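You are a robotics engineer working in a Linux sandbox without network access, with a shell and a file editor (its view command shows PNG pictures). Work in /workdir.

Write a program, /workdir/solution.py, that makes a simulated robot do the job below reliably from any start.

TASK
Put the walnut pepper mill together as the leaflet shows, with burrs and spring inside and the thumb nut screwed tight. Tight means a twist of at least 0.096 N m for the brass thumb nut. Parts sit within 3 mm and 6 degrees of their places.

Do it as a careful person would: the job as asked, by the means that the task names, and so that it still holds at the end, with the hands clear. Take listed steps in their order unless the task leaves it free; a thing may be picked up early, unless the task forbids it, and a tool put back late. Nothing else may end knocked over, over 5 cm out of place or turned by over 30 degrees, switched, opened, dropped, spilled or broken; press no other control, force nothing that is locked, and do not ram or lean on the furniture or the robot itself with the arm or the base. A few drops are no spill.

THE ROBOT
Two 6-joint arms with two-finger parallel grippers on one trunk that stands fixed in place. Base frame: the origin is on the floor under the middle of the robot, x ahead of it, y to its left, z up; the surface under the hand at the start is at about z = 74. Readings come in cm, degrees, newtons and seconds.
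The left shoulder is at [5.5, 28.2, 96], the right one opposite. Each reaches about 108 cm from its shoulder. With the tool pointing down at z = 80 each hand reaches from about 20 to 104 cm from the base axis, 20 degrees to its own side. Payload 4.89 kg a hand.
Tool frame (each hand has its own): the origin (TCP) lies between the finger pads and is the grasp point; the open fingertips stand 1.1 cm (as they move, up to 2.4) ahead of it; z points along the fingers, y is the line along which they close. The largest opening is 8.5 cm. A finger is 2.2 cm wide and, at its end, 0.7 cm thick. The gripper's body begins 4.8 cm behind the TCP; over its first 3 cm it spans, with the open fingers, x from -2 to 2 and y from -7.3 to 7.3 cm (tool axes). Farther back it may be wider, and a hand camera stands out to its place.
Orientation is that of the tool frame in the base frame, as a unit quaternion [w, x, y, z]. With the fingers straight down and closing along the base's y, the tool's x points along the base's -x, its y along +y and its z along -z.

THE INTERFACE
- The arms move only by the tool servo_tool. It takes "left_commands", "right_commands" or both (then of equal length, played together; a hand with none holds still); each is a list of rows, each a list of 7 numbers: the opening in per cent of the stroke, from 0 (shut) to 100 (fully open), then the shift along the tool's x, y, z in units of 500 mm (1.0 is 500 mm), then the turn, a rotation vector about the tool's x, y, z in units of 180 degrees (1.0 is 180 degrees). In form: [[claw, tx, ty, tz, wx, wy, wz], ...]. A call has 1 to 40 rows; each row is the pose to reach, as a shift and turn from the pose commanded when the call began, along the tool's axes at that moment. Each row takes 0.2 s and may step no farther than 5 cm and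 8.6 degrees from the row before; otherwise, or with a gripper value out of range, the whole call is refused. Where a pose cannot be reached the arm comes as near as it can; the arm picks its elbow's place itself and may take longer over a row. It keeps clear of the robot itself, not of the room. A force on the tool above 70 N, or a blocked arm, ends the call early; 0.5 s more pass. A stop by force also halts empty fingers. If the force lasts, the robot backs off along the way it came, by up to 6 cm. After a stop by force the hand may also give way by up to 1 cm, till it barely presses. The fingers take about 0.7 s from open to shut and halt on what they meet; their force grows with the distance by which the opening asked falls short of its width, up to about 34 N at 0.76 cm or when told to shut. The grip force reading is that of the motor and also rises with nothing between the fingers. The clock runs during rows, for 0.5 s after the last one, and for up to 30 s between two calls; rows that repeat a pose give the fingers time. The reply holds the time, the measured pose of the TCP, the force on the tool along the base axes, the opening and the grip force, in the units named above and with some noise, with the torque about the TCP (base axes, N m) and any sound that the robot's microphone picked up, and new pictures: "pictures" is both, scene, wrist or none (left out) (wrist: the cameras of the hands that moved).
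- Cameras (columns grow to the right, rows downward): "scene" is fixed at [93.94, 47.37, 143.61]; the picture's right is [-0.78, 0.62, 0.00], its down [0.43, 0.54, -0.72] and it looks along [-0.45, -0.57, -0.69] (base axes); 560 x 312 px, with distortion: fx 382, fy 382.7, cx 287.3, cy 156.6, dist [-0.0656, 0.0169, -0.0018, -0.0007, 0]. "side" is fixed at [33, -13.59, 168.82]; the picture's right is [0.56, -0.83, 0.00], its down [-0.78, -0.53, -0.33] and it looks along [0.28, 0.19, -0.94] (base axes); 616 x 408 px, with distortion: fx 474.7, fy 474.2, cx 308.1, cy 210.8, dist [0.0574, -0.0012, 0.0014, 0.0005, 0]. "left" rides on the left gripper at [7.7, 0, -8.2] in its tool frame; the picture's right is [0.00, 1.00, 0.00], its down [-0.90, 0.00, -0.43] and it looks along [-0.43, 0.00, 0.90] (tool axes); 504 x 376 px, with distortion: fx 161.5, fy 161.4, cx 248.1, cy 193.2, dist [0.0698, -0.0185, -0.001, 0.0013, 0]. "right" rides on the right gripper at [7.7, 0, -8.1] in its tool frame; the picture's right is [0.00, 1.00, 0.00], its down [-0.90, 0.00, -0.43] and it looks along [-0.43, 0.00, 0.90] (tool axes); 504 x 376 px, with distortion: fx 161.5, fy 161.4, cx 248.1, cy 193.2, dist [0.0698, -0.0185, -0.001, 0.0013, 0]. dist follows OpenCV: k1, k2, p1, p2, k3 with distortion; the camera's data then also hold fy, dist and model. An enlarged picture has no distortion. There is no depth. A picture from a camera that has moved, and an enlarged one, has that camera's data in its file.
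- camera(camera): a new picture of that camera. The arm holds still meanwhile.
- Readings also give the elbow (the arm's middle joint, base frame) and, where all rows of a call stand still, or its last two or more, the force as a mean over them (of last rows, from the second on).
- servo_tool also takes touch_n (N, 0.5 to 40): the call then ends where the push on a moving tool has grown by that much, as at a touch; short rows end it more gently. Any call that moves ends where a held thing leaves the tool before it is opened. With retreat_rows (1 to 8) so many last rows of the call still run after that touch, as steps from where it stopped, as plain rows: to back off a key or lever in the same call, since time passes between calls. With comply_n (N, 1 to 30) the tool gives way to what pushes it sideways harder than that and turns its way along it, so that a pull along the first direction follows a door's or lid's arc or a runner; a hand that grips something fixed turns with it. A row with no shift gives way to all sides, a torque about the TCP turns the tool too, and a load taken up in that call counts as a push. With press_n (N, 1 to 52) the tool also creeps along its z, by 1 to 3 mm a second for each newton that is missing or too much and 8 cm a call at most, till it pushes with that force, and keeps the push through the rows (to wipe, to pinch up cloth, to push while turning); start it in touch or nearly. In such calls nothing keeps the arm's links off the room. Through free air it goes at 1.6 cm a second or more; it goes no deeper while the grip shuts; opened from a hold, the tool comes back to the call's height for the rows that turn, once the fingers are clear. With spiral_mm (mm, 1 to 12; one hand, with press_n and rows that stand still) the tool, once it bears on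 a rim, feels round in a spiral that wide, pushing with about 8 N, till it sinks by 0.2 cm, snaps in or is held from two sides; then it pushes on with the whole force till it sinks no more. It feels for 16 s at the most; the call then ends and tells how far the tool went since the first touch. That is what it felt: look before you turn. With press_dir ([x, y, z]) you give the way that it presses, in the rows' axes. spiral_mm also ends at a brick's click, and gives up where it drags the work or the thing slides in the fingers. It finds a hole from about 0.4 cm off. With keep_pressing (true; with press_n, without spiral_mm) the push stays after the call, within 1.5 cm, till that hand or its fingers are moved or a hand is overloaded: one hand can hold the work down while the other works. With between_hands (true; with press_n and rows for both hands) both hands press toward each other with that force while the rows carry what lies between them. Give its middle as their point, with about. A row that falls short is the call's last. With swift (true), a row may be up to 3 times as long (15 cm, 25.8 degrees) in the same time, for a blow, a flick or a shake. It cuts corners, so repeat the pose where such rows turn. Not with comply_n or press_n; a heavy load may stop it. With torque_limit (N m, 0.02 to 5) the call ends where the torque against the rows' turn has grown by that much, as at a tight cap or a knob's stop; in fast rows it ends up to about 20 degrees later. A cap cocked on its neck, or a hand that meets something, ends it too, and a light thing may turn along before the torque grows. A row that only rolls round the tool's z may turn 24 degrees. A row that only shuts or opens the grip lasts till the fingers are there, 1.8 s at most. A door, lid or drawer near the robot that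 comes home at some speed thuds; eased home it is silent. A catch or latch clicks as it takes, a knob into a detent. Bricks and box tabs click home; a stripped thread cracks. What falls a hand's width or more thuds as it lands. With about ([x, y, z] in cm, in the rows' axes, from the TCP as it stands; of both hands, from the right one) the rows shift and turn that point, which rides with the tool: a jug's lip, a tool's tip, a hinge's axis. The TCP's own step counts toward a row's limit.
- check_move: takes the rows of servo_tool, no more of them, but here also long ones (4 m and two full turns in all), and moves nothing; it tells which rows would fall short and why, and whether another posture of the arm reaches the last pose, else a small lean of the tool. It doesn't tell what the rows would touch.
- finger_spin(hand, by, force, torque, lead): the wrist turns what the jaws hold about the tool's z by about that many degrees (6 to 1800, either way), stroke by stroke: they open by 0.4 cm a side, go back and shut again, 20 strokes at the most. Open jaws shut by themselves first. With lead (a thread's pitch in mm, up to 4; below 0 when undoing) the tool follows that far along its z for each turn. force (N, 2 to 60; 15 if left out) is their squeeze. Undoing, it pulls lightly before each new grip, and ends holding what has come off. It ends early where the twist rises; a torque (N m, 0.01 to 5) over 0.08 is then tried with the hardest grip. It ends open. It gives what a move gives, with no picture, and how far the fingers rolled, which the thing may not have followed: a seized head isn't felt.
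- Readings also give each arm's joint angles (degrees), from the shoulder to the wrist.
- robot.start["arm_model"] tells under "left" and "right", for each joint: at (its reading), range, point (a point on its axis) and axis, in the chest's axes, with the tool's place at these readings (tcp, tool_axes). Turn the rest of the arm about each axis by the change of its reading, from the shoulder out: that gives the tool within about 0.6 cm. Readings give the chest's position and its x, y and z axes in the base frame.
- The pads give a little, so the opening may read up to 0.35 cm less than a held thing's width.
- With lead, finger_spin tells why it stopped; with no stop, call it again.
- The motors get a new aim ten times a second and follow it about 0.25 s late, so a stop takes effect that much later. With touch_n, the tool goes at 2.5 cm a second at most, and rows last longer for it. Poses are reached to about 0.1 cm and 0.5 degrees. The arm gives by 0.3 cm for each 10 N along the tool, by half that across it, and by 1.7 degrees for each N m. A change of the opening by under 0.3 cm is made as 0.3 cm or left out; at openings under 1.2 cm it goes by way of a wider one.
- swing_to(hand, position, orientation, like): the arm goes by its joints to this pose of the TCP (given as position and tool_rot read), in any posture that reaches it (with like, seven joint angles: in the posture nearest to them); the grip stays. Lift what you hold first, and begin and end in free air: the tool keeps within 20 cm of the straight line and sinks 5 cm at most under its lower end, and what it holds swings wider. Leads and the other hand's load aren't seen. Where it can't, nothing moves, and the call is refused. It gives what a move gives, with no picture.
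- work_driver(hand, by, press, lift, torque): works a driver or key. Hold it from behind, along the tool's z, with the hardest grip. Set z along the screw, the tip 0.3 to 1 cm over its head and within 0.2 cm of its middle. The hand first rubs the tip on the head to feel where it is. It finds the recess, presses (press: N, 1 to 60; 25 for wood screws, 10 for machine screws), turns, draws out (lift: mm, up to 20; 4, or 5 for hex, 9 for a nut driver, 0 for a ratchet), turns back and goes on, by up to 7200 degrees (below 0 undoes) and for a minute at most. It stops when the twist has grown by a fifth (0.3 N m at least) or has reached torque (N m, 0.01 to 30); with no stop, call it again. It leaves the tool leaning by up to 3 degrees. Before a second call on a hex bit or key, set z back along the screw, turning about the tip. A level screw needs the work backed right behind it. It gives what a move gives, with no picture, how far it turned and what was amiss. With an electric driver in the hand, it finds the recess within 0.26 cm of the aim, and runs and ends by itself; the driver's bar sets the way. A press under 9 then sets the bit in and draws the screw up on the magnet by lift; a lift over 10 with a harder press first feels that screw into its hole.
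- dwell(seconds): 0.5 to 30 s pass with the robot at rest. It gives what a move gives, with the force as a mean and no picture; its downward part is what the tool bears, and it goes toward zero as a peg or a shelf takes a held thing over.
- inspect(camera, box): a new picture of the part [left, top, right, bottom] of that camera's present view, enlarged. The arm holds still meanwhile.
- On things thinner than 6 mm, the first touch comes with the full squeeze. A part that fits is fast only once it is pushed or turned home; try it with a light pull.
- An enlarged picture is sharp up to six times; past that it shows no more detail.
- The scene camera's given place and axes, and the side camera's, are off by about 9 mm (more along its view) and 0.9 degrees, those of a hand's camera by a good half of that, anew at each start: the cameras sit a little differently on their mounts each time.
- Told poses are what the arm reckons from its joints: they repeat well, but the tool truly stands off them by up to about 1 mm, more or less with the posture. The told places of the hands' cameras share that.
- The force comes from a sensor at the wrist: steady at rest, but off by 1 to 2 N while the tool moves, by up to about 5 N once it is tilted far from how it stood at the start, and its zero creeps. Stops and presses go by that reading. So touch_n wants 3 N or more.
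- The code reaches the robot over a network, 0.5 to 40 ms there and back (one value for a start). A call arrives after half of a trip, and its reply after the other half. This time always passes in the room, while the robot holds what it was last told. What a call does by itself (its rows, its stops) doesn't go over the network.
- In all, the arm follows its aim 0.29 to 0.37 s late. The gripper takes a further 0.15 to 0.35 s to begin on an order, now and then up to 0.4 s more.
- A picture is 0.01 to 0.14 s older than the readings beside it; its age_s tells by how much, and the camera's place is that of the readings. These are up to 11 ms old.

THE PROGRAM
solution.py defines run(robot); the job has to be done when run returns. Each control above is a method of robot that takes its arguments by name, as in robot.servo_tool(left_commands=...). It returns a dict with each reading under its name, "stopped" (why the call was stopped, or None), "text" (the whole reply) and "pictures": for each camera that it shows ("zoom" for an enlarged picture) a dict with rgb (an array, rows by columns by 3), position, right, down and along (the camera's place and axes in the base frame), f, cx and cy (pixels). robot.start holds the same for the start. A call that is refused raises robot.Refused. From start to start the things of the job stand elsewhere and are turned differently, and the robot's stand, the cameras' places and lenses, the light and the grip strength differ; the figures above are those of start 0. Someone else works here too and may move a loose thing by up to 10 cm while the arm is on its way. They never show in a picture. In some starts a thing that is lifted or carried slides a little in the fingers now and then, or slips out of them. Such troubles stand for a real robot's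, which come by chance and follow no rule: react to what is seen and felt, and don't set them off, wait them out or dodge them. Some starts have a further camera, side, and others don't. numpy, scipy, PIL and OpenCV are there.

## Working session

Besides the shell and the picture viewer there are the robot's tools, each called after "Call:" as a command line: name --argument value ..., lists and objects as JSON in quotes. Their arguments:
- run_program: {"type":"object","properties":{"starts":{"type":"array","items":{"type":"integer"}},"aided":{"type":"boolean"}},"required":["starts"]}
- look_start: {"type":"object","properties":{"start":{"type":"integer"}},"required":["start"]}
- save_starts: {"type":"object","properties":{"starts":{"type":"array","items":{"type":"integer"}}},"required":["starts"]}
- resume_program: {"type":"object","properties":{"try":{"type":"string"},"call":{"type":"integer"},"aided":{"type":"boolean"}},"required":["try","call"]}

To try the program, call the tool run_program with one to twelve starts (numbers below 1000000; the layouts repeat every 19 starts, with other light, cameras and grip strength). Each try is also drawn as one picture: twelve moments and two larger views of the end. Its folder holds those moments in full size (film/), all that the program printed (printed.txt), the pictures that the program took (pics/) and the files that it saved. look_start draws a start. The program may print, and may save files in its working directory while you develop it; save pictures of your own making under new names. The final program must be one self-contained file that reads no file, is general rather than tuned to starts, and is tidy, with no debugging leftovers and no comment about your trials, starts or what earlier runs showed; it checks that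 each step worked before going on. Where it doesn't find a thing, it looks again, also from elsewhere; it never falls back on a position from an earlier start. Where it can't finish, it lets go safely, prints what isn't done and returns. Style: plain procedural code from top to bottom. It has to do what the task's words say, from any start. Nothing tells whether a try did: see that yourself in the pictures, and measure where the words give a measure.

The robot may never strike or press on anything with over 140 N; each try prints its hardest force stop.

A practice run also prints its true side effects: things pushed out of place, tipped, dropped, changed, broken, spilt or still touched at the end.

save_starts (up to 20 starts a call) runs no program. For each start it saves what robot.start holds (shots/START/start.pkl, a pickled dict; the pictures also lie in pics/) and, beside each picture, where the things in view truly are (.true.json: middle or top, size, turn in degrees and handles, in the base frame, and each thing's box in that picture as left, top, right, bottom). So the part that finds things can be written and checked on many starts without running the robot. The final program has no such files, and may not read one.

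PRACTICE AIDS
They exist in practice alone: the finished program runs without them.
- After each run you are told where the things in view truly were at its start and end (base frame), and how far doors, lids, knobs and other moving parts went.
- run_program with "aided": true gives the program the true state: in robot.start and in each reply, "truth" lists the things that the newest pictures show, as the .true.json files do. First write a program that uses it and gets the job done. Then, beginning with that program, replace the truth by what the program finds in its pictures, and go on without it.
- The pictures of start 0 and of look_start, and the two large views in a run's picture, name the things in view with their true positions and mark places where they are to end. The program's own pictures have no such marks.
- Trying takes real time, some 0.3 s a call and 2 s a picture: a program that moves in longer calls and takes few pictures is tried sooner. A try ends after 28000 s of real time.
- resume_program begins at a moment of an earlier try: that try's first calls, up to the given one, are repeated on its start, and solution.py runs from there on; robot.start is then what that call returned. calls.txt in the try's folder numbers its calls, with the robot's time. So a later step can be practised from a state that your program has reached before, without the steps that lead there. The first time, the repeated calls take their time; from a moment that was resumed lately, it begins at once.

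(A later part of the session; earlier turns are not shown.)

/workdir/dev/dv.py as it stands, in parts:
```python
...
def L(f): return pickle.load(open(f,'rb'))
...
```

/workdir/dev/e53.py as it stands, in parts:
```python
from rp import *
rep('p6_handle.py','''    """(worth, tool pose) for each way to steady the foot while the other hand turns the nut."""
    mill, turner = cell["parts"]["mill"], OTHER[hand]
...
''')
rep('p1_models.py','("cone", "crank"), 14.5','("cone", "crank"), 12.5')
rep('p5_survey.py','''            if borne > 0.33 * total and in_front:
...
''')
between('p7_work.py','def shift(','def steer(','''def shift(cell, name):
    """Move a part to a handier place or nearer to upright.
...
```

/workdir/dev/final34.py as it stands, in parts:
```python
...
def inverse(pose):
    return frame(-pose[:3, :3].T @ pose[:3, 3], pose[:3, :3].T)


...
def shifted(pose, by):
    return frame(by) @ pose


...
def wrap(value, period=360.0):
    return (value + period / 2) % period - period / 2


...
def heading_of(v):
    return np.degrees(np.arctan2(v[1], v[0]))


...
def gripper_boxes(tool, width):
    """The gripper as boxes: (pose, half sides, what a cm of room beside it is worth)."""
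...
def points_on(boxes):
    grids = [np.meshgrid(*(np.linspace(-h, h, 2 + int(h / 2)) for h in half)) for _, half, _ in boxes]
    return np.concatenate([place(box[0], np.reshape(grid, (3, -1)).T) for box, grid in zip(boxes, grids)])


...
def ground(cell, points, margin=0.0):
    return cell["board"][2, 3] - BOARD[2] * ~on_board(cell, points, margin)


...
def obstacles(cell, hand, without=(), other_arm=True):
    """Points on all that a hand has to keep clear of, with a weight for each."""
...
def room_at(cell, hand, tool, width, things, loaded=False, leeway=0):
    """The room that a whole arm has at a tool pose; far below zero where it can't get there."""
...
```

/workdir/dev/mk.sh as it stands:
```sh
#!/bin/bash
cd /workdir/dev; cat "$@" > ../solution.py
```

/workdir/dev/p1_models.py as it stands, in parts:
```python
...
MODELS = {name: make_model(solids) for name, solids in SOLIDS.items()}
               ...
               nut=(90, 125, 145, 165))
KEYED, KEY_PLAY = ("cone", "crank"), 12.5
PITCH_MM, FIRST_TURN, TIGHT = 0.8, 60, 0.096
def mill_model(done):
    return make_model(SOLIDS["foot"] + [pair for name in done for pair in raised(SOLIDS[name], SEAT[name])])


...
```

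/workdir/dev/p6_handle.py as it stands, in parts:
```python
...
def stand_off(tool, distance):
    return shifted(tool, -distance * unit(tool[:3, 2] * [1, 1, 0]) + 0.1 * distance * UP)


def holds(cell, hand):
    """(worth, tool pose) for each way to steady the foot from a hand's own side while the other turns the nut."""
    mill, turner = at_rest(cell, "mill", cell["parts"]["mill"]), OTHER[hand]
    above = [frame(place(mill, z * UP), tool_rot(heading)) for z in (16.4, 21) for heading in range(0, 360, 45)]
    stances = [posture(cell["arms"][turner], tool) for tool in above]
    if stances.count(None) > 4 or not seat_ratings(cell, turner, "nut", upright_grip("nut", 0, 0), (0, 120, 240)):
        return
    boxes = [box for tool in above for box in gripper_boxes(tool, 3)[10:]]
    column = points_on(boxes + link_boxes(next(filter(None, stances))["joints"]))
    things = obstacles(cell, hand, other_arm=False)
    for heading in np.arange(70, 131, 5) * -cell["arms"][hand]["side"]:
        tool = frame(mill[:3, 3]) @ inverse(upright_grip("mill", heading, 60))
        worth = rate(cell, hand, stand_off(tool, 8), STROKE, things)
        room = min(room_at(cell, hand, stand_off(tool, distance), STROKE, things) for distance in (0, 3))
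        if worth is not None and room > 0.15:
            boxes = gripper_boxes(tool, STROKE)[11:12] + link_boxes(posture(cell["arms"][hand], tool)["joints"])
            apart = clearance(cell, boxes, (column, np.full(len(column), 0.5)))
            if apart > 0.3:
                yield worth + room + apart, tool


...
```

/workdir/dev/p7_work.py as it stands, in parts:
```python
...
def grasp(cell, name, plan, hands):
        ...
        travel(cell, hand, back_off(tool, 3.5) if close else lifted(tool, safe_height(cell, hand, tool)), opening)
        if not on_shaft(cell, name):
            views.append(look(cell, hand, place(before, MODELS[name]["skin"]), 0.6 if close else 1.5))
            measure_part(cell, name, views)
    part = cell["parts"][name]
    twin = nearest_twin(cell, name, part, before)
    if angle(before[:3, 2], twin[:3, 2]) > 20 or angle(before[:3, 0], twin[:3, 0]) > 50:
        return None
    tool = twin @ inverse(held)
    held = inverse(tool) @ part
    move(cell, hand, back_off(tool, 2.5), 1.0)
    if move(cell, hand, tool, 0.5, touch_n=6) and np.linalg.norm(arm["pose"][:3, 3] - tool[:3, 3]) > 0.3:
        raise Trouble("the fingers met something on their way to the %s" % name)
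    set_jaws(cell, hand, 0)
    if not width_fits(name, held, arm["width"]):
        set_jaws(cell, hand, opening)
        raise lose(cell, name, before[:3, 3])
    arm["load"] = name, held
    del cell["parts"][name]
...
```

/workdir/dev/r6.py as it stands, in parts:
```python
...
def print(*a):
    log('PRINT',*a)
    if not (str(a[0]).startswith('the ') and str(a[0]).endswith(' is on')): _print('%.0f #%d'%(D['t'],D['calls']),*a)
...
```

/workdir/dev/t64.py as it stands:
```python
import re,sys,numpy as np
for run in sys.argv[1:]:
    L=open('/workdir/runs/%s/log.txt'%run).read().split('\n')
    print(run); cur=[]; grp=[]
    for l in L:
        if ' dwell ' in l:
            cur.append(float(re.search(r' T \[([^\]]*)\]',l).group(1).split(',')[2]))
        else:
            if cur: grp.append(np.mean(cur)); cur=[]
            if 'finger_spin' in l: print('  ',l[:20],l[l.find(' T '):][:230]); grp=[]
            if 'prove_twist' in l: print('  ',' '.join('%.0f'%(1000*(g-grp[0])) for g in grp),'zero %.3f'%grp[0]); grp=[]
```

```bash
cd /workdir/dev; cat > t65.py <<'EOF'
exec(open('dv.py').read())
from multiprocessing import Pool
def one(d):
    cks=sorted(glob.glob(d+'/ck_nut_*.pkl'),key=lambda f:int(f.split('_')[-1][:-4]))
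    if not cks: return None
    cell,t=L(cks[-1]); MODELS['mill']=mill_model(cell['done']); cell['parts'].pop('nut',None)
    out=[]
    for hand in HANDS:
        hs=list(holds(cell,hand))
        if hs:
            w,tool=max(hs,key=lambda h:h[0]); h=heading_of(tool[:3,0])
            things=obstacles(cell,hand,other_arm=False)
            out.append((hand[0],len(hs),round(h),round(float(wrap(h-t['foot']['yaw']-11.25,22.5)),1),round(float(min(room_at(cell,hand,stand_off(tool,k),STROKE,things) for k in (0,3,8))),2),round(float(w),2)))
    return d[14:],out
with Pool(6) as p: R=[r for r in p.map(one,sorted(glob.glob('/workdir/runs/02[789]*')+glob.glob('/workdir/runs/036*'))) if r]
pickle.dump(R,open(sys.argv[1],'wb'))
EOF
nproc; OMP_NUM_THREADS=1 python t65.py h0.pkl
python - <<'EOF'
s=open('p6_handle.py').read()
s=s.replace('''    """(worth, tool pose) for each way to steady the foot from a hand's own side while the other turns the nut."""
''','''    """(worth, tool pose) for each way to steady the foot from a hand's own side while the other turns the nut.

    The foot is least apt to turn under the barrel where the pads lie on two of its rim's facets.
    """
''')
s=s.replace('''    for heading in np.arange(70, 131, 5) * -cell["arms"][hand]["side"]:
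''','''    middle, facet = -100 * cell["arms"][hand]["side"], heading_of(mill[:3, 0]) + FACET / 2
    for heading in middle + np.r_[-30:31:5, wrap(facet - middle, FACET) + FACET * np.array([-1, 0, 1])]:
''')
s=s.replace("yield worth + room + apart, tool","yield worth + room + apart - 0.15 * abs(wrap(heading - facet, FACET)), tool")
open('p6_handle.py','w').write(s)
s=open('p1_models.py').read()
s=s.replace('KEYED, KEY_PLAY = ("cone", "crank"), 12.5','KEYED, KEY_PLAY, FACET = ("cone", "crank"), 12.5, 22.5')
open('p1_models.py','w').write(s)
s=open('p7_work.py').read()
s=s.replace('''    tool = twin @ inverse(held)
    held = inverse(tool) @ part
''','''    fingers = points_on(gripper_boxes(twin @ inverse(held), opening)[:10])
    tool = shifted(twin @ inverse(held), np.clip((ground(cell, fingers) - fingers[:, 2]).max(), 0, 0.6) * UP)
    held = inverse(tool) @ part
''')
open('p7_work.py','w').write(s)
EOF
OMP_NUM_THREADS=1 python t65.py h1.pkl; python - <<'EOF'
import pickle
a,b=[pickle.load(open(f,'rb')) for f in('h0.pkl','h1.pkl')]
for (n,x),(m,y) in zip(a,b): print(n,[v[2:5] for v in x],'->',[v[2:5] for v in y])
EOF
```

```text
2
027_start58 [(-75, 7.8, 1.02)] -> [(-85, -2.1, 0.37)]
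027_start59 [(-90, 6.2, 0.67), (115, 8.8, 1.01)] -> [(-96, 0.3, 0.97), (107, 0.3, 1.01)]
027_start60 [(-120, -2.2, 1.01), (80, -4.8, 1.01)] -> [(-117, 0.3, 1.01), (85, 0.3, 0.97)]
027_start61 [(110, 7.8, 1.01)] -> [(102, -0.7, 1.01)]
027_start63 [(120, 6.2, 1.01)] -> [(113, -1.0, 1.01)]
027_start64 [(-75, 3.2, 0.91)] -> [(-78, 0.7, 0.63)]
027_start65 [(-110, 6.2, 1.01), (120, 11.2, 0.38)] -> [(-94, -0.6, 1.01), (125, -6.2, 0.67)]
027_start66 [(-110, 10.2, 0.31), (95, -9.8, 1.01)] -> [(-98, -0.4, 0.96), (82, -0.4, 1.01)]
027_start81 [(95, -11.2, 0.71)] -> [(95, -11.2, 0.71)]
028_start100 [(95, -11.2, 0.68)] -> [(95, -11.2, 0.68)]
028_start62 [(-110, 6.2, 1.01), (105, -3.7, 1.01)] -> [(-95, -0.8, 1.01), (108, -0.8, 0.97)]
028_start67 [(-105, 10.7, 1.01), (110, 0.8, 1.01)] -> [(-94, -0.7, 1.01), (109, -0.7, 1.01)]
028_start68 [(95, 4.2, 0.61)] -> [(95, 4.2, 0.61)]
028_start69 [(-115, 6.8, 1.01)] -> [(-100, -0.6, 1.01)]
028_start70 [] -> []
028_start71 [(-105, -4.8, 1.01), (110, 7.8, 1.01)] -> [(-100, 0.3, 1.01), (103, 0.3, 1.01)]
028_start72 [(-100, 8.2, 0.18), (100, 5.8, 1.01)] -> [(-86, -0.1, 0.35), (94, -0.1, 1.01)]
028_start73 [(-110, -10.8, 1.01), (105, 1.8, 1.01)] -> [(-99, -0.2, 1.01), (103, -0.2, 1.01)]
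028_start74 [(-100, 0.8, 1.01), (105, 3.2, 1.01)] -> [(-101, -0.3, 0.99), (101, -0.3, 1.01)]
028_start75 [(-90, 0.8, 1.01)] -> [(-91, 0.0, 1.01)]
028_start76 [(105, 8.8, 1.01)] -> [(97, 0.4, 1.01)]
029_start119 [(-110, -8.2, 0.22), (110, 9.2, 1.01)] -> [(-125, -0.4, 0.96), (100, -0.4, 1.01)]
029_start77 [(-110, 1.8, 1.01), (110, -3.2, 0.78)] -> [(-111, 0.5, 1.01), (114, 0.5, 0.99)]
029_start78 [(-90, 4.2, 0.77), (110, 1.8, 1.01)] -> [(-94, 0.3, 0.97), (109, 0.3, 1.01)]
029_start79 [(-120, -3.2, 1.01), (85, -0.8, 1.01)] -> [(-116, 0.8, 1.01), (87, 0.8, 0.96)]
029_start80 [(110, 7.8, 1.01)] -> [(103, 0.3, 1.01)]
029_start83 [(-110, -2.2, 1.01), (110, -7.2, 0.65)] -> [(-109, -1.4, 1.01), (116, -1.4, 0.99)]
029_start84 [(-110, 6.2, 1.01), (120, 11.2, 0.37)] -> [(-94, -0.5, 1.01), (125, -6.2, 0.66)]
029_start85 [(-110, -10.2, 0.42), (95, -7.8, 1.01)] -> [(-100, -0.2, 0.99), (80, -0.2, 1.01)]
029_start86 [(-105, -8.8, 1.01), (115, 8.8, 1.01)] -> [(-95, 1.0, 0.98), (107, 1.0, 1.01)]
029_start87 [(-110, 8.8, 1.01), (100, -6.2, 1.01)] -> [(-119, -0.2, 0.99), (84, -0.2, 1.01)]
029_start89 [(-115, 8.8, 1.01), (105, 3.8, 1.01)] -> [(-101, 0.3, 1.01), (102, 0.3, 1.01)]
029_start94 [(-85, 5.8, 1.01), (90, 0.8, 0.65)] -> [(-90, 0.8, 1.01), (90, 0.8, 0.66)]
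036_start212 [(-120, -2.2, 1.01), (80, -4.8, 1.01)] -> [(-118, 0.1, 1.01), (85, 0.1, 0.97)]
036_start213 [(110, 7.8, 1.01)] -> [(102, -0.4, 1.01)]
036_start214 [(-120, -8.2, 0.23), (110, -3.2, 1.01)] -> [(-120, -8.2, 0.23), (113, -0.2, 1.01)]
036_start215 [(-90, 3.8, 1.01), (120, 11.2, 1.01)] -> [(-73, -2.2, 0.96), (125, -6.2, 1.01)]
036_start216 [(-75, 3.2, 0.48)] -> [(-78, 0.3, 0.17)]
036_start217 [(-110, 6.2, 1.01), (120, 11.2, 0.34)] -> [(-94, 0.2, 1.01), (125, -6.2, 0.63)]
036_start218 [(-110, -9.2, 0.54), (95, -6.8, 1.01)] -> [(-102, -1.4, 0.99), (78, -1.4, 1.01)]
036_start219 [(-105, -3.8, 1.01), (110, 8.8, 1.01)] -> [(-102, -0.9, 1.01), (100, -0.9, 1.01)]
036_start220 [(-110, 6.8, 1.01), (100, -8.2, 1.01)] -> [(-117, -0.2, 0.99), (86, -0.2, 1.01)]
036_start221 [(-115, 8.8, 1.01)] -> [(-102, -1.0, 1.01)]
036_start222 [(-115, 3.8, 1.01), (105, -1.2, 1.01)] -> [(-97, -0.6, 1.01), (106, -0.6, 1.01)]
036_start223 [(-105, -2.8, 1.01), (110, 9.8, 1.01)] -> [(-103, -0.6, 1.01), (100, -0.6, 1.01)]
```

```bash
cd /workdir/dev
(OMP_NUM_THREADS=1 timeout 500 python dry.py "[5,6]" 0 0 0 2>&1 | tail -5) & (OMP_NUM_THREADS=1 timeout 500 python dry.py "[8,14]" 0 0 0 2>&1 | tail -5); wait; ./mk.sh p[0-9]_*.py dbg.py r6.py; awk 'length>120' p[0-9]_*.py
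```

```text
      31 x !! posture left [57.7   -2.4   91.814]
      2 x !! posture left [57.7   -2.4   92.014]
      1 x !! posture left [57.7   -2.4   93.107]
      2 x !! posture left [57.7 -2.4 94.4]
14 14 PRINT the mill is put together | t 956 calls 311 cpu 42 moves  slips 0
5 5 PRINT the mill is put together | t 1076 calls 361 cpu 57 moves mill nut nut slips 0
6 6 PRINT the mill is put together | t 950 calls 310 cpu 41 moves  slips 0
```

```bash
cd /workdir/dev; grep -n "posture\|joint angles\|finger_spin" dry.py | cut -c1-220; sed -n 18,53p p3_arm.py; OMP_NUM_THREADS=1 timeout 500 python dry.py "[8]" 0 0 0 2>&1 | tail -12
```

```text
48:            x,y,z,w=Rotation.from_matrix(a['pose'][:3,:3]).as_quat(); stn=posture(a,a['pose'],12)
49:            r.update({h+'_position':list(a['pose'][:3,3]),h+'_tool_rot':[w,x,y,z],h+'_grip_width':a['width'],h+'_wrist_torque':[0,0,S.get('tw',0)],h+'_joint angles':[0]*7})
52:    def finger_spin(s,hand,by,**k): S['t']+=60; S['spun']=S.get('spun',0)+by; return s.reply('twist' if S['spun']>2000 else None)
64:            if posture(a,p,8) is None: say('!! posture',hand,p[:3,3])
104:    while posture(cell['arms'][hand],stand) is None: stand=eased(cell['arms'][hand],stand,.2)


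def make_arm(start, hand):
    model = start["arm_model"][hand]
    chest = frame(start["chest position"], np.transpose(start["chest axes"]))
    base, _, _, elbow, forearm, knuckle, _ = place(chest, model["point"])
    across = chest[:3, :3] @ model["axis"][1]
    tool, picture = tool_of(start, hand), start["pictures"][hand]
    wrist = place(tool, place(inverse(tool), knuckle) * UP)
    return dict(pose=tool, aim=tool, width=start[hand + "_grip_width"], opening=STROKE, load=None, steadies=False,
                screwing=False, base=base, offset=(wrist - base) @ across, side=1 if hand == "left" else -1,
                bones=np.linalg.norm([elbow - base, forearm - elbow, wrist - knuckle, wrist - tool[:3, 3]], axis=1),
                size=np.array(picture["rgb"].shape[1::-1]), f=picture["f"], dist=picture["dist"],
                centre=np.array([picture["cx"], picture["cy"]]))


def posture(arm, tool, leeway=0):
    """Where the joints lie for a tool pose, and the wrist's roll; None where it is out of reach."""
    upper, fore, link, hand = arm["bones"]
    wrist = tool[:3, 3] - hand * tool[:3, 2]
    out = wrist - arm["base"]
    if np.hypot(*out[:2]) < 30 or wrist[0] < 26 - leeway / 4:
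        return None
    across = level(heading_of(out) - np.degrees(np.arcsin(arm["offset"] / np.hypot(*out[:2]))) + 90)
    back = unit(np.cross(across, tool[:3, 2]))
    knuckle = wrist + link * back
    span = knuckle - arm["offset"] * across - arm["base"]
    length = np.linalg.norm(span)
    roll = np.degrees(np.arctan2(back @ tool[:3, 1], back @ tool[:3, 0]))
    to_forearm = -np.sign(arm["offset"]) * across @ tool[:3, 2]
    if not 22 < length < upper + fore - 2 + leeway / 4 or abs(roll) > 166 + leeway or \
            not -0.92 - leeway / 400 < to_forearm < 0.72 + leeway / 400:
        return None
    bend = np.degrees(np.arccos((upper ** 2 + length ** 2 - fore ** 2) / (2 * upper * length)))
    elbow = arm["base"] + turn(-bend * across) @ span * upper / length
    return dict(joints=[wrist, knuckle, arm["base"] + span, elbow], roll=roll, stretch=length / (upper + fore))
8 8 PRINT the mill is put together | t 966 calls 314 cpu 48 moves  slips 0
      31 x !! posture left [57.7   -2.4   91.814]
      2 x !! posture left [57.7   -2.4   92.014]
      1 x !! posture left [57.7   -2.4   93.107]
      2 x !! posture left [57.7 -2.4 94.4]
```

Call:
run_program --starts '[224,225,226,227,228,229,230,231,232,233,234,235]' --aided true

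```text
start 224: the program ran to its end; ended at 880 s after 331 calls; force stops 0; side effects: none; picture: runs/039_start224/film.png
truly, at the start (base frame, cm): mill foot middle [63.1, -13.1, 82.6], turned -54.0 degrees; white cone burr middle [52.9, -2.8, 76.0], turned -55.0 degrees; grey ring burr middle [54.6, -11.7, 76.1], turned -68.0 degrees; steel spring middle [76.3, -3.2, 76.4], turned 97.0 degrees; walnut barrel middle [64.6, 6.7, 79.6], turned -132.0 degrees; brass bearing disc middle [71.1, -18.1, 75.7], turned -91.0 degrees; walnut mill head middle [70.6, -39.9, 76.4], turned -58.0 degrees; brass crank middle [52.6, -17.4, 76.3], turned 30.0 degrees; brass thumb nut middle [57.6, -25.5, 76.1], turned -30.0 degrees; grey plastic board middle [65.8, -12.0, 74.6], turned -90.0 degrees; pepper mill leaflet middle [92.4, -14.0, 87.3], turned -87.0 degrees
truly, at the end (base frame, cm): mill foot middle [63.0, -13.1, 82.6], turned -55.0 degrees; white cone burr middle [63.0, -13.1, 77.4], turned -53.0 degrees; grey ring burr middle [63.1, -13.1, 77.5], turned -140.0 degrees; steel spring middle [63.0, -13.0, 79.4], turned -2.0 degrees; walnut barrel middle [63.0, -13.2, 81.0], turned -141.0 degrees; brass bearing disc middle [63.0, -13.2, 85.3], turned -97.0 degrees; walnut mill head middle [63.0, -13.1, 87.0], turned -36.0 degrees; brass crank middle [64.9, -11.7, 89.3], turned 36.0 degrees; brass thumb nut middle [63.0, -13.1, 90.1], turned -31.0 degrees; herb rub tin middle [38.8, 51.5, 75.2], turned -79.0 degrees; brown gift box right inner wall middle [39.5, 60.8, 74.1], turned to -0.0 degrees (shut 90.0, open 0.0); brown gift box right wall top middle [39.5, 63.8, 74.1], turned to -0.0 degrees (shut 90.0, open 0.0); brown gift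 box right back ear middle [47.3, 67.8, 74.1], turned to 0.0 degrees (shut 90.0, open 0.0); brown gift box right outer wall middle [39.5, 66.9, 74.1], turned to -0.0 degrees (shut 90.0, open 0.0); brown gift box right lid wing middle [55.2, 68.8, 74.1], turned to 0.0 degrees (shut 90.0, open 0.0); brown gift box back wall middle [47.4, 78.0, 74.1], turned to -0.0 degrees (shut 90.0, open 0.0)
truly, parts that move: brown gift box right inner wall turns from 90 (shut) to 0 (open) degrees: -0 at the start, -0 to -0 on the way, -0 at the end; brown gift box right wall top turns from 90 (shut) to 0 (open) degrees: -0 at the start, -0 to -0 on the way, -0 at the end; brown gift box right back ear turns from 90 (shut) to 0 (open) degrees: 0 at the start, 0 to 0 on the way, 0 at the end; brown gift box right outer wall turns from 90 (shut) to 0 (open) degrees: -0 at the start, -0 to -0 on the way, -0 at the end; brown gift box right lid wing turns from 90 (shut) to 0 (open) degrees: 0 at the start, 0 to 0 on the way, 0 at the end; brown gift box back wall turns from 90 (shut) to 0 (open) degrees: -0 at the start, -0 to -0 on the way, -0 at the end
514 #237 the nut is not where it was seen
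850 #318 the nut stands a twist of 0.19 N m
880 #331 the mill is put together

start 225: the program ran to its end; ended at 1343 s after 574 calls; force stops 0; side effects: none; picture: runs/039_start225/film.png
truly, at the start (base frame, cm): mill foot middle [67.3, -2.0, 82.6], turned -90.0 degrees; white cone burr middle [55.8, 8.1, 75.0], turned 83.0 degrees; grey ring burr middle [65.5, 6.8, 76.1], turned 31.0 degrees; steel spring middle [76.9, -9.4, 76.4], turned 105.0 degrees; walnut barrel middle [71.8, 23.6, 79.6], turned 117.0 degrees; brass bearing disc middle [76.6, -1.6, 75.7], turned -30.0 degrees; walnut mill head middle [74.7, -27.4, 76.4], turned 28.0 degrees; brass crank middle [59.3, -22.8, 76.3], turned -26.0 degrees; brass thumb nut middle [59.2, -11.6, 76.1], turned 28.0 degrees
truly, at the end (base frame, cm): mill foot middle [67.3, -2.1, 82.6], turned -81.0 degrees; white cone burr middle [67.3, -2.1, 77.4], turned -169.0 degrees; grey ring burr middle [67.3, -2.1, 77.5], turned 84.0 degrees; steel spring middle [67.3, -2.1, 79.4], turned 103.0 degrees; walnut barrel middle [67.3, -2.1, 81.0], turned 97.0 degrees; brass bearing disc middle [67.3, -2.1, 85.3], turned -53.0 degrees; walnut mill head middle [67.4, -2.1, 87.0], turned 52.0 degrees; brass crank middle [69.7, -1.8, 89.3], turned 6.0 degrees; brass thumb nut middle [67.3, -2.1, 90.1], turned 43.0 degrees; herb rub tin middle [43.8, 61.5, 75.2], turned -79.0 degrees; brown gift box right inner wall middle [44.5, 70.8, 74.1], turned to -0.0 degrees (shut 90.0, open 0.0); brown gift box right wall top middle [44.5, 73.8, 74.1], turned to -0.0 degrees (shut 90.0, open 0.0); brown gift box right outer wall middle [44.5, 76.9, 74.1], turned to -0.0 degrees (shut 90.0, open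 0.0); brown gift box right back ear middle [52.2, 77.8, 74.1], turned to 0.0 degrees (shut 90.0, open 0.0)
truly, parts that move: brown gift box right inner wall turns from 90 (shut) to 0 (open) degrees: -0 at the start, -0 to -0 on the way, -0 at the end; brown gift box right wall top turns from 90 (shut) to 0 (open) degrees: -0 at the start, -0 to -0 on the way, -0 at the end; brown gift box right outer wall turns from 90 (shut) to 0 (open) degrees: -0 at the start, -0 to -0 on the way, -0 at the end; brown gift box right back ear turns from 90 (shut) to 0 (open) degrees: 0 at the start, 0 to 0 on the way, 0 at the end
146 #52 the cone is not where it was seen
340 #120 the ring has slipped out of the fingers
462 #161 the ring can't be brought down to its seat with this grip
1311 #561 the nut stands a twist of 0.17 N m
1343 #574 the mill is put together

start 226: the program ran to its end; ended at 1039 s after 400 calls; force stops 0; side effects: none; picture: runs/039_start226/film.png
truly, at the start (base frame, cm): mill foot middle [61.7, -4.2, 82.6], turned -69.0 degrees; white cone burr middle [58.4, -15.9, 76.0], turned 2.0 degrees; grey ring burr middle [52.6, -6.6, 76.1], turned -118.0 degrees; steel spring middle [66.5, -14.7, 76.4], turned 73.0 degrees; walnut barrel middle [56.8, 23.4, 79.6], turned 77.0 degrees; brass bearing disc middle [72.8, 1.1, 75.7], turned -23.0 degrees; walnut mill head middle [72.9, -22.0, 76.4], turned -54.0 degrees; brass crank middle [54.9, -18.2, 76.3], turned 95.0 degrees; brass thumb nut middle [55.0, 14.0, 76.1], turned -123.0 degrees; grey plastic board middle [65.8, -2.0, 74.6], turned -90.0 degrees
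truly, at the end (base frame, cm): mill foot middle [61.6, -4.2, 82.6], turned -69.0 degrees; white cone burr middle [61.6, -4.3, 77.4], turned 21.0 degrees; grey ring burr middle [61.6, -4.2, 77.5], turned -174.0 degrees; steel spring middle [61.7, -4.4, 79.4], turned 58.0 degrees; walnut barrel middle [61.6, -4.2, 81.0], turned 23.0 degrees; brass bearing disc middle [61.6, -4.3, 85.3], turned -59.0 degrees; walnut mill head middle [61.6, -4.3, 87.0], turned -30.0 degrees; brass crank middle [63.9, -3.4, 89.3], turned 19.0 degrees; brass thumb nut middle [61.6, -4.2, 90.1], turned -145.0 degrees; herb rub tin middle [38.8, 61.5, 75.2], turned -79.0 degrees; brown gift box right inner wall middle [39.5, 70.8, 74.1], turned to -0.0 degrees (shut 90.0, open 0.0); brown gift box right wall top middle [39.5, 73.8, 74.1], turned to -0.0 degrees (shut 90.0, open 0.0); brown gift box right outer wall middle [39.5, 76.9, 74.1], turned to -0.0 degrees (shut 90.0, open 0.0); brown gift box right back ear middle [47.3, 77.8, 74.1], turned to 0.0 degrees (shut 90.0, open 0.0)
truly, parts that move: brown gift box right inner wall turns from 90 (shut) to 0 (open) degrees: -0 at the start, -0 to -0 on the way, -0 at the end; brown gift box right wall top turns from 90 (shut) to 0 (open) degrees: -0 at the start, -0 to -0 on the way, -0 at the end; brown gift box right outer wall turns from 90 (shut) to 0 (open) degrees: -0 at the start, -0 to -0 on the way, -0 at the end; brown gift box right back ear turns from 90 (shut) to 0 (open) degrees: 0 at the start, 0 to 0 on the way, 0 at the end
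226 #98 the spring has slipped out of the fingers
631 #276 the nut is not where it was seen
1006 #387 the nut stands a twist of 0.19 N m
1039 #400 the mill is put together

start 227: the program ran to its end; ended at 1022 s after 381 calls; force stops 0; side effects: none; picture: runs/039_start227/film.png
truly, at the start (base frame, cm): mill foot middle [69.2, 7.9, 82.6], turned -57.0 degrees; white cone burr middle [43.7, 0.1, 74.8], turned -139.0 degrees; grey ring burr middle [55.6, 2.6, 76.1], turned 93.0 degrees; steel spring middle [73.6, -16.1, 76.4], turned -178.0 degrees; walnut barrel middle [40.5, 5.9, 76.7], turned -90.0 degrees; brass bearing disc middle [71.0, -2.3, 75.7], turned 113.0 degrees; walnut mill head middle [65.3, -13.6, 76.4], turned -73.0 degrees; brass crank middle [52.5, -36.6, 75.1], turned 159.0 degrees; brass thumb nut middle [51.9, -11.1, 76.1], turned -32.0 degrees; grey plastic board middle [60.8, -7.0, 74.6], turned -90.0 degrees; pepper mill leaflet middle [87.6, -2.9, 87.3], turned -88.0 degrees
truly, at the end (base frame, cm): mill foot middle [69.3, 7.8, 82.6], turned -58.0 degrees; white cone burr middle [69.2, 7.7, 77.4], turned -147.0 degrees; grey ring burr middle [69.2, 7.8, 77.5], turned 36.0 degrees; steel spring middle [69.3, 7.7, 79.4], turned 92.0 degrees; walnut barrel middle [69.3, 7.8, 81.0], turned 62.0 degrees; brass bearing disc middle [69.3, 7.7, 85.3], turned 132.0 degrees; walnut mill head middle [69.2, 7.8, 87.0], turned -36.0 degrees; brass crank middle [70.6, 5.7, 89.3], turned -59.0 degrees; brass thumb nut middle [69.3, 7.8, 90.1], turned 9.0 degrees; herb rub tin middle [33.8, 56.5, 75.2], turned -79.0 degrees; brown gift box right inner wall middle [34.5, 65.8, 74.1], turned to -0.0 degrees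 (shut 90.0, open 0.0); brown gift box right wall top middle [34.5, 68.8, 74.1], turned to -0.0 degrees (shut 90.0, open 0.0); brown gift box right back ear middle [42.3, 72.8, 74.1], turned to 0.0 degrees (shut 90.0, open 0.0); brown gift box right lid wing middle [50.2, 73.8, 74.1], turned to 0.0 degrees (shut 90.0, open 0.0); brown gift box right outer wall middle [34.5, 71.9, 74.1], turned to -0.0 degrees (shut 90.0, open 0.0)
truly, parts that move: brown gift box right inner wall turns from 90 (shut) to 0 (open) degrees: -0 at the start, -0 to -0 on the way, -0 at the end; brown gift box right wall top turns from 90 (shut) to 0 (open) degrees: -0 at the start, -0 to -0 on the way, -0 at the end; brown gift box right back ear turns from 90 (shut) to 0 (open) degrees: 0 at the start, 0 to 0 on the way, 0 at the end; brown gift box right lid wing turns from 90 (shut) to 0 (open) degrees: 0 at the start, 0 to 0 on the way, 0 at the end; brown gift box right outer wall turns from 90 (shut) to 0 (open) degrees: -0 at the start, -0 to -0 on the way, -0 at the end
281 #114 the spring is not where it was seen
990 #368 the nut stands a twist of 0.33 N m
1022 #381 the mill is put together

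start 228: the program ran to its end; ended at 1332 s after 472 calls; force stops 0; side effects: none; picture: runs/039_start228/film.png
truly, at the start (base frame, cm): mill foot middle [61.8, -2.1, 82.6], turned 85.0 degrees; white cone burr middle [59.4, -17.4, 76.0], turned -50.0 degrees; grey ring burr middle [53.1, 5.6, 76.1], turned 170.0 degrees; steel spring middle [64.0, -17.7, 76.4], turned -45.0 degrees; walnut barrel middle [57.3, 18.5, 79.6], turned 161.0 degrees; brass bearing disc middle [75.5, -15.3, 75.7], turned -63.0 degrees; walnut mill head middle [66.0, -25.6, 76.4], turned -66.0 degrees; brass crank middle [49.6, -15.0, 75.1], turned 100.0 degrees; brass thumb nut middle [56.1, -5.4, 76.1], turned -23.0 degrees; grey plastic board middle [65.8, -7.0, 74.6], turned -90.0 degrees
truly, at the end (base frame, cm): mill foot middle [61.6, -2.0, 82.6], turned 84.0 degrees; white cone burr middle [61.6, -2.0, 77.4], turned 174.0 degrees; grey ring burr middle [61.6, -2.0, 77.5], turned 54.0 degrees; steel spring middle [61.5, -2.0, 79.4], turned -115.0 degrees; walnut barrel middle [61.6, -2.0, 81.0], turned 124.0 degrees; brass bearing disc middle [61.6, -2.0, 85.3], turned -50.0 degrees; walnut mill head middle [61.6, -2.0, 87.0], turned -43.0 degrees; brass crank middle [64.0, -2.2, 89.3], turned -5.0 degrees; brass thumb nut middle [61.6, -2.0, 90.1], turned -39.0 degrees; herb rub tin middle [38.8, 56.5, 75.2], turned -79.0 degrees; brown gift box right inner wall middle [39.5, 65.8, 74.1], turned to -0.0 degrees (shut 90.0, open 0.0); brown gift box right wall top middle [39.5, 68.8, 74.1], turned to -0.0 degrees (shut 90.0, open 0.0); brown gift box right outer wall middle [39.5, 71.9, 74.1], turned to -0.0 degrees (shut 90.0, open 0.0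); brown gift box right back ear middle [47.2, 72.8, 74.1], turned to 0.0 degrees (shut 90.0, open 0.0); brown gift box right lid wing middle [55.2, 73.8, 74.1], turned to 0.0 degrees (shut 90.0, open 0.0); brown gift box right front ear middle [31.7, 72.8, 74.1], turned to -0.0 degrees (shut 90.0, open 0.0)
truly, parts that move: brown gift box right inner wall turns from 90 (shut) to 0 (open) degrees: -0 at the start, -0 to -0 on the way, -0 at the end; brown gift box right wall top turns from 90 (shut) to 0 (open) degrees: -0 at the start, -0 to -0 on the way, -0 at the end; brown gift box right outer wall turns from 90 (shut) to 0 (open) degrees: -0 at the start, -0 to -0 on the way, -0 at the end; brown gift box right back ear turns from 90 (shut) to 0 (open) degrees: 0 at the start, 0 to 0 on the way, 0 at the end; brown gift box right lid wing turns from 90 (shut) to 0 (open) degrees: 0 at the start, 0 to 0 on the way, 0 at the end; brown gift box right front ear turns from 90 (shut) to 0 (open) degrees: -0 at the start, -0 to -0 on the way, -0 at the end
183 #70 the ring is not where it was seen
354 #133 the spring has slipped out of the fingers
448 #161 the spring is not where it was seen
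718 #271 the disc has slipped out of the fingers
1300 #459 the nut stands a twist of 0.25 N m
1332 #472 the mill is put together

start 229: the program ran to its end; ended at 872 s after 327 calls; force stops 0; side effects: none; picture: runs/039_start229/film.png
truly, at the start (base frame, cm): mill foot middle [70.8, 15.9, 82.6], turned 173.0 degrees; white cone burr middle [50.0, 13.2, 76.0], turned -64.0 degrees; grey ring burr middle [43.4, 0.5, 74.9], turned 37.0 degrees; steel spring middle [62.9, -1.6, 76.4], turned 87.0 degrees; walnut barrel middle [65.9, 26.1, 79.6], turned 100.0 degrees; brass bearing disc middle [69.3, 2.4, 75.7], turned -41.0 degrees; walnut mill head middle [61.3, -22.9, 76.4], turned -17.0 degrees; brass crank middle [55.0, 8.0, 76.3], turned -33.0 degrees; brass thumb nut middle [43.4, 12.1, 74.9], turned -17.0 degrees; grey plastic board middle [60.9, 4.5, 74.6], turned -90.0 degrees; pepper mill leaflet middle [87.4, 0.3, 87.3], turned -90.0 degrees
truly, at the end (base frame, cm): mill foot middle [53.9, -1.5, 82.6], turned -44.0 degrees; white cone burr middle [53.9, -1.5, 77.4], turned -46.0 degrees; grey ring burr middle [53.9, -1.5, 77.5], turned 42.0 degrees; steel spring middle [54.0, -1.4, 79.4], turned 135.0 degrees; walnut barrel middle [53.9, -1.5, 81.0], turned 42.0 degrees; brass bearing disc middle [53.9, -1.5, 85.3], turned -74.0 degrees; walnut mill head middle [54.0, -1.4, 87.0], turned 17.0 degrees; brass crank middle [52.3, -3.3, 89.3], turned -133.0 degrees; brass thumb nut middle [53.9, -1.5, 90.1], turned -42.0 degrees; herb rub tin middle [33.8, 66.5, 75.2], turned -79.0 degrees; brown gift box right inner wall middle [34.5, 75.8, 74.1], turned to -0.0 degrees (shut 90.0, open 0.0)
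truly, parts that move: brown gift box right inner wall turns from 90 (shut) to 0 (open) degrees: -0 at the start, -0 to -0 on the way, -0 at the end
841 #314 the nut stands a twist of 0.22 N m
872 #327 the mill is put together

start 230: the program ran to its end; ended at 1265 s after 556 calls; force stops 0; side effects: none; picture: runs/039_start230/film.png
truly, at the start (base frame, cm): mill foot middle [66.6, 17.9, 82.6], turned 52.0 degrees; white cone burr middle [58.7, 18.5, 76.0], turned 18.0 degrees; grey ring burr middle [55.0, 13.8, 75.5], turned 126.0 degrees; steel spring middle [75.9, 15.6, 76.4], turned 28.0 degrees; walnut barrel middle [70.2, 31.3, 79.6], turned -100.0 degrees; brass bearing disc middle [79.3, 5.8, 75.7], turned 90.0 degrees; walnut mill head middle [70.3, -5.9, 76.4], turned 146.0 degrees; brass crank middle [60.4, -12.3, 76.3], turned -158.0 degrees; brass thumb nut middle [56.7, 5.7, 76.1], turned -28.0 degrees; grey plastic board middle [70.5, 9.6, 74.6], turned -90.0 degrees
truly, at the end (base frame, cm): mill foot middle [66.7, 17.9, 82.6], turned 51.0 degrees; white cone burr middle [66.6, 17.9, 77.4], turned 140.0 degrees; grey ring burr middle [66.7, 17.9, 77.5], turned 118.0 degrees; steel spring middle [66.7, 18.0, 79.4], turned -47.0 degrees; walnut barrel middle [66.6, 17.9, 81.0], turned -114.0 degrees; brass bearing disc middle [66.6, 17.9, 85.3], turned 94.0 degrees; walnut mill head middle [66.6, 17.9, 87.0], turned 154.0 degrees; brass crank middle [64.8, 19.4, 89.3], turned 139.0 degrees; brass thumb nut middle [66.7, 17.9, 90.1], turned 8.0 degrees; herb rub tin middle [43.8, 71.5, 75.2], turned -79.0 degrees
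242 #108 the spring can't be brought down to its seat with this grip
518 #227 the head has slipped out of the fingers
687 #291 the crank has slipped out of the fingers
1234 #543 the nut stands a twist of 0.16 N m
1265 #556 the mill is put together

start 231: the program ran to its end; ended at 989 s after 420 calls; force stops 0; side effects: none; picture: runs/039_start231/film.png
truly, at the start (base frame, cm): mill foot middle [61.7, -18.6, 82.6], turned -38.0 degrees; white cone burr middle [60.6, -5.9, 76.0], turned 178.0 degrees; grey ring burr middle [50.6, -13.4, 75.6], turned -123.0 degrees; steel spring middle [76.8, -19.6, 76.4], turned -38.0 degrees; walnut barrel middle [73.6, 13.9, 79.6], turned -13.0 degrees; brass bearing disc middle [71.0, -17.8, 75.7], turned 133.0 degrees; walnut mill head middle [76.8, -9.1, 76.4], turned 102.0 degrees; brass crank middle [54.9, -6.6, 76.3], turned 93.0 degrees; brass thumb nut middle [50.5, -3.0, 74.9], turned 4.0 degrees; grey plastic board middle [65.8, -12.0, 74.6], turned -90.0 degrees; pepper mill leaflet middle [92.1, -11.7, 87.3], turned -91.0 degrees
truly, at the end (base frame, cm): mill foot middle [61.7, -18.6, 82.6], turned -36.0 degrees; white cone burr middle [61.7, -18.6, 77.4], turned -126.0 degrees; grey ring burr middle [61.7, -18.6, 77.5], turned -91.0 degrees; steel spring middle [61.7, -18.5, 79.4], turned -148.0 degrees; walnut barrel middle [61.7, -18.5, 81.0], turned -48.0 degrees; brass bearing disc middle [61.7, -18.5, 85.3], turned -170.0 degrees; walnut mill head middle [61.6, -18.5, 87.0], turned 94.0 degrees; brass crank middle [63.6, -19.9, 89.3], turned -36.0 degrees; brass thumb nut middle [61.7, -18.6, 90.1], turned 9.0 degrees; herb rub tin middle [38.8, 51.5, 75.2], turned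 -79.0 degrees; brown gift box right inner wall middle [39.5, 60.8, 74.1], turned to -0.0 degrees (shut 90.0, open 0.0); brown gift box right wall top middle [39.5, 63.8, 74.1], turned to -0.0 degrees (shut 90.0, open 0.0); brown gift box right back ear middle [47.2, 67.8, 74.1], turned to 0.0 degrees (shut 90.0, open 0.0); brown gift box right outer wall middle [39.5, 66.9, 74.1], turned to -0.0 degrees (shut 90.0, open 0.0); brown gift box right lid wing middle [55.2, 68.8, 74.1], turned to 0.0 degrees (shut 90.0, open 0.0); brown gift box right front ear middle [31.7, 67.8, 74.1], turned to -0.0 degrees (shut 90.0, open 0.0)
truly, parts that move: brown gift box right inner wall turns from 90 (shut) to 0 (open) degrees: -0 at the start, -0 to -0 on the way, -0 at the end; brown gift box right wall top turns from 90 (shut) to 0 (open) degrees: -0 at the start, -0 to -0 on the way, -0 at the end; brown gift box right back ear turns from 90 (shut) to 0 (open) degrees: 0 at the start, 0 to 0 on the way, 0 at the end; brown gift box right outer wall turns from 90 (shut) to 0 (open) degrees: -0 at the start, -0 to -0 on the way, -0 at the end; brown gift box right lid wing turns from 90 (shut) to 0 (open) degrees: 0 at the start, 0 to 0 on the way, 0 at the end; brown gift box right front ear turns from 90 (shut) to 0 (open) degrees: -0 at the start, -0 to -0 on the way, -0 at the end
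93 #33 the cone is not where it was seen
961 #407 the nut stands a twist of 0.20 N m
989 #420 the mill is put together

start 232: the program ran to its end; ended at 1091 s after 440 calls; force stops 0; side effects: none; picture: runs/039_start232/film.png
truly, at the start (base frame, cm): mill foot middle [61.3, 1.3, 82.6], turned -90.0 degrees; white cone burr middle [55.6, -1.1, 76.0], turned 1.0 degrees; grey ring burr middle [53.7, 3.4, 76.1], turned 138.0 degrees; steel spring middle [77.2, -16.1, 76.4], turned 28.0 degrees; walnut barrel middle [66.0, 25.7, 79.6], turned 151.0 degrees; brass bearing disc middle [74.6, 5.1, 75.7], turned -112.0 degrees; walnut mill head middle [64.8, -16.3, 76.4], turned 177.0 degrees; brass crank middle [49.7, -8.9, 75.9], turned -125.0 degrees; brass thumb nut middle [55.8, -16.3, 76.1], turned 65.0 degrees; grey plastic board middle [64.8, 1.3, 74.6], turned -90.0 degrees; pepper mill leaflet middle [93.0, 1.1, 87.3], turned -89.0 degrees
truly, at the end (base frame, cm): mill foot middle [61.4, 1.6, 82.6], turned -87.0 degrees; white cone burr middle [61.4, 1.7, 77.4], turned 6.0 degrees; grey ring burr middle [61.4, 1.6, 77.5], turned -62.0 degrees; steel spring middle [61.5, 1.7, 79.4], turned -146.0 degrees; walnut barrel middle [61.4, 1.7, 81.0], turned 130.0 degrees; brass bearing disc middle [61.5, 1.7, 85.3], turned -120.0 degrees; walnut mill head middle [61.4, 1.7, 87.0], turned 167.0 degrees; brass crank middle [61.2, 4.0, 89.3], turned 94.0 degrees; brass thumb nut middle [61.4, 1.6, 90.1], turned 81.0 degrees; herb rub tin middle [38.8, 61.5, 75.2], turned -79.0 degrees; brown gift box right inner wall middle [39.5, 70.8, 74.1], turned to -0.0 degrees (shut 90.0, open 0.0)
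truly, parts that move: brown gift box right inner wall turns from 90 (shut) to 0 (open) degrees: -0 at the start, -0 to -0 on the way, -0 at the end; brown gift box right wall top turns from 90 (shut) to 0 (open) degrees: -0 at the start, -0 to -0 on the way, -0 at the end; brown gift box right outer wall turns from 90 (shut) to 0 (open) degrees: -0 at the start, -0 to -0 on the way, -0 at the end; brown gift box right back ear turns from 90 (shut) to 0 (open) degrees: 0 at the start, 0 to 0 on the way, 0 at the end
305 #136 the barrel has slipped out of the fingers
1060 #427 the nut stands a twist of 0.20 N m
1091 #440 the mill is put together

start 233: the program ran to its end; ended at 1127 s after 500 calls; force stops 0; side effects: none; picture: runs/039_start233/film.png
truly, at the start (base frame, cm): mill foot middle [73.9, 13.2, 82.6], turned 138.0 degrees; white cone burr middle [59.0, -7.0, 76.0], turned -144.0 degrees; grey ring burr middle [50.1, -11.0, 74.9], turned -14.0 degrees; steel spring middle [73.3, -4.9, 76.4], turned 161.0 degrees; walnut barrel middle [65.8, 22.9, 79.6], turned 13.0 degrees; brass bearing disc middle [72.9, -28.0, 75.7], turned 5.0 degrees; walnut mill head middle [64.9, -21.7, 76.4], turned -101.0 degrees; brass crank middle [50.1, 7.5, 75.9], turned -163.0 degrees; brass thumb nut middle [48.2, -16.2, 74.9], turned -82.0 degrees; grey plastic board middle [65.8, -3.7, 74.6], turned -90.0 degrees
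truly, at the end (base frame, cm): mill foot middle [62.9, 2.2, 82.6], turned -81.0 degrees; white cone burr middle [62.9, 2.2, 77.4], turned 9.0 degrees; grey ring burr middle [62.9, 2.2, 77.5], turned -53.0 degrees; steel spring middle [62.8, 2.2, 79.4], turned -178.0 degrees; walnut barrel middle [62.9, 2.1, 81.0], turned -5.0 degrees; brass bearing disc middle [62.9, 2.1, 85.3], turned 19.0 degrees; walnut mill head middle [62.9, 2.2, 87.0], turned -62.0 degrees; brass crank middle [62.5, 4.6, 89.3], turned 98.0 degrees; brass thumb nut middle [62.9, 2.2, 90.1], turned 57.0 degrees; herb rub tin middle [38.8, 61.5, 75.2], turned -79.0 degrees; brown gift box right inner wall middle [39.5, 70.8, 74.1], turned to -0.0 degrees (shut 90.0, open 0.0); brown gift box right wall top middle [39.5, 73.8, 74.1], turned to -0.0 degrees (shut 90.0, open 0.0); brown gift box right outer wall middle [39.5, 76.9, 74.1], turned to -0.0 degrees (shut 90.0, open 0.0); brown gift box right back ear middle [47.2, 77.8, 74.1], turned to 0.0 degrees (shut 90.0, open 0.0)
truly, parts that move: brown gift box right inner wall turns from 90 (shut) to 0 (open) degrees: -0 at the start, -0 to -0 on the way, -0 at the end; brown gift box right wall top turns from 90 (shut) to 0 (open) degrees: -0 at the start, -0 to -0 on the way, -0 at the end; brown gift box right outer wall turns from 90 (shut) to 0 (open) degrees: -0 at the start, -0 to -0 on the way, -0 at the end; brown gift box right back ear turns from 90 (shut) to 0 (open) degrees: 0 at the start, 0 to 0 on the way, 0 at the end
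1096 #487 the nut stands a twist of 0.18 N m
1128 #500 the mill is put together

start 234: the program ran to its end; ended at 1007 s after 378 calls; force stops 0; side effects: none; picture: runs/039_start234/film.png
truly, at the start (base frame, cm): mill foot middle [62.1, 18.9, 82.6], turned 75.0 degrees; white cone burr middle [50.3, -6.4, 74.8], turned -31.0 degrees; grey ring burr middle [52.4, 7.5, 76.1], turned 154.0 degrees; steel spring middle [77.4, 11.1, 76.4], turned -96.0 degrees; walnut barrel middle [76.1, 26.0, 79.6], turned 65.0 degrees; brass bearing disc middle [74.2, 5.2, 75.7], turned -85.0 degrees; walnut mill head middle [76.8, -5.4, 76.4], turned 149.0 degrees; brass crank middle [53.5, -15.9, 76.3], turned 31.0 degrees; brass thumb nut middle [53.5, -20.9, 76.1], turned 150.0 degrees; grey plastic board middle [65.8, 3.0, 74.6], turned -90.0 degrees; pepper mill leaflet middle [92.4, 5.7, 87.3], turned -90.0 degrees
truly, at the end (base frame, cm): mill foot middle [62.2, 19.0, 82.6], turned 76.0 degrees; white cone burr middle [62.1, 19.0, 77.4], turned -14.0 degrees; grey ring burr middle [62.2, 19.1, 77.5], turned 173.0 degrees; steel spring middle [62.2, 18.9, 79.4], turned 2.0 degrees; walnut barrel middle [62.2, 19.0, 81.0], turned 51.0 degrees; brass bearing disc middle [62.1, 19.0, 85.3], turned -82.0 degrees; walnut mill head middle [62.1, 19.0, 87.0], turned 158.0 degrees; brass crank middle [64.5, 18.5, 89.3], turned -14.0 degrees; brass thumb nut middle [62.2, 19.0, 90.1], turned 141.0 degrees; herb rub tin middle [38.8, 66.5, 75.2], turned -79.0 degrees; brown gift box right inner wall middle [39.5, 75.8, 74.1], turned to -0.0 degrees (shut 90.0, open 0.0)
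truly, parts that move: brown gift box right inner wall turns from 90 (shut) to 0 (open) degrees: -0 at the start, -0 to -0 on the way, -0 at the end
535 #226 the crank is not where it was seen
978 #365 the nut stands a twist of 0.20 N m
1007 #378 the mill is put together

start 235: the program ran to its end; ended at 1021 s after 408 calls; force stops 0; side effects: none; picture: runs/039_start235/film.png
truly, at the start (base frame, cm): mill foot middle [76.2, 4.6, 82.6], turned 22.0 degrees; white cone burr middle [49.8, -13.1, 74.8], turned -70.0 degrees; grey ring burr middle [58.7, -8.6, 76.1], turned -114.0 degrees; steel spring middle [78.2, -10.8, 76.4], turned 86.0 degrees; walnut barrel middle [59.8, 10.9, 79.6], turned 165.0 degrees; brass bearing disc middle [76.7, -28.6, 75.7], turned -76.0 degrees; walnut mill head middle [71.0, -5.7, 76.4], turned -170.0 degrees; brass crank middle [57.3, -21.7, 76.3], turned 0.0 degrees; brass thumb nut middle [50.1, -0.9, 74.9], turned -71.0 degrees; grey plastic board middle [65.8, -12.0, 74.6], turned -90.0 degrees; pepper mill leaflet middle [91.4, -14.2, 87.3], turned -90.0 degrees
truly, at the end (base frame, cm): mill foot middle [76.0, 4.7, 82.6], turned 23.0 degrees; white cone burr middle [76.0, 4.7, 77.4], turned 25.0 degrees; grey ring burr middle [76.0, 4.7, 77.5], turned 84.0 degrees; steel spring middle [76.0, 4.8, 79.4], turned -160.0 degrees; walnut barrel middle [76.0, 4.7, 81.0], turned 144.0 degrees; brass bearing disc middle [76.0, 4.8, 85.3], turned -171.0 degrees; walnut mill head middle [76.0, 4.8, 87.0], turned -118.0 degrees; brass crank middle [76.9, 2.5, 89.3], turned -69.0 degrees; brass thumb nut middle [76.0, 4.7, 90.1], turned 86.0 degrees; herb rub tin middle [38.8, 51.5, 75.2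], turned -79.0 degrees; brown gift box right inner wall middle [39.5, 60.8, 74.1], turned to -0.0 degrees (shut 90.0, open 0.0); brown gift box right wall top middle [39.5, 63.8, 74.1], turned to -0.0 degrees (shut 90.0, open 0.0); brown gift box right back ear middle [47.3, 67.8, 74.1], turned to 0.0 degrees (shut 90.0, open 0.0); brown gift box right outer wall middle [39.5, 66.9, 74.1], turned to -0.0 degrees (shut 90.0, open 0.0); brown gift box right lid wing middle [55.2, 68.8, 74.1], turned to 0.0 degrees (shut 90.0, open 0.0); brown gift box right front ear middle [31.7, 67.8, 74.1], turned to -0.0 degrees (shut 90.0, open 0.0)
truly, parts that move: brown gift box right inner wall turns from 90 (shut) to 0 (open) degrees: -0 at the start, -0 to -0 on the way, -0 at the end; brown gift box right wall top turns from 90 (shut) to 0 (open) degrees: -0 at the start, -0 to -0 on the way, -0 at the end; brown gift box right back ear turns from 90 (shut) to 0 (open) degrees: 0 at the start, 0 to 0 on the way, 0 at the end; brown gift box right outer wall turns from 90 (shut) to 0 (open) degrees: -0 at the start, -0 to -0 on the way, -0 at the end; brown gift box right lid wing turns from 90 (shut) to 0 (open) degrees: 0 at the start, 0 to 0 on the way, 0 at the end; brown gift box right front ear turns from 90 (shut) to 0 (open) degrees: -0 at the start, -0 to -0 on the way, -0 at the end
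184 #72 the ring has slipped out of the fingers
988 #395 the nut stands a twist of 0.20 N m
1021 #408 the mill is put together
```

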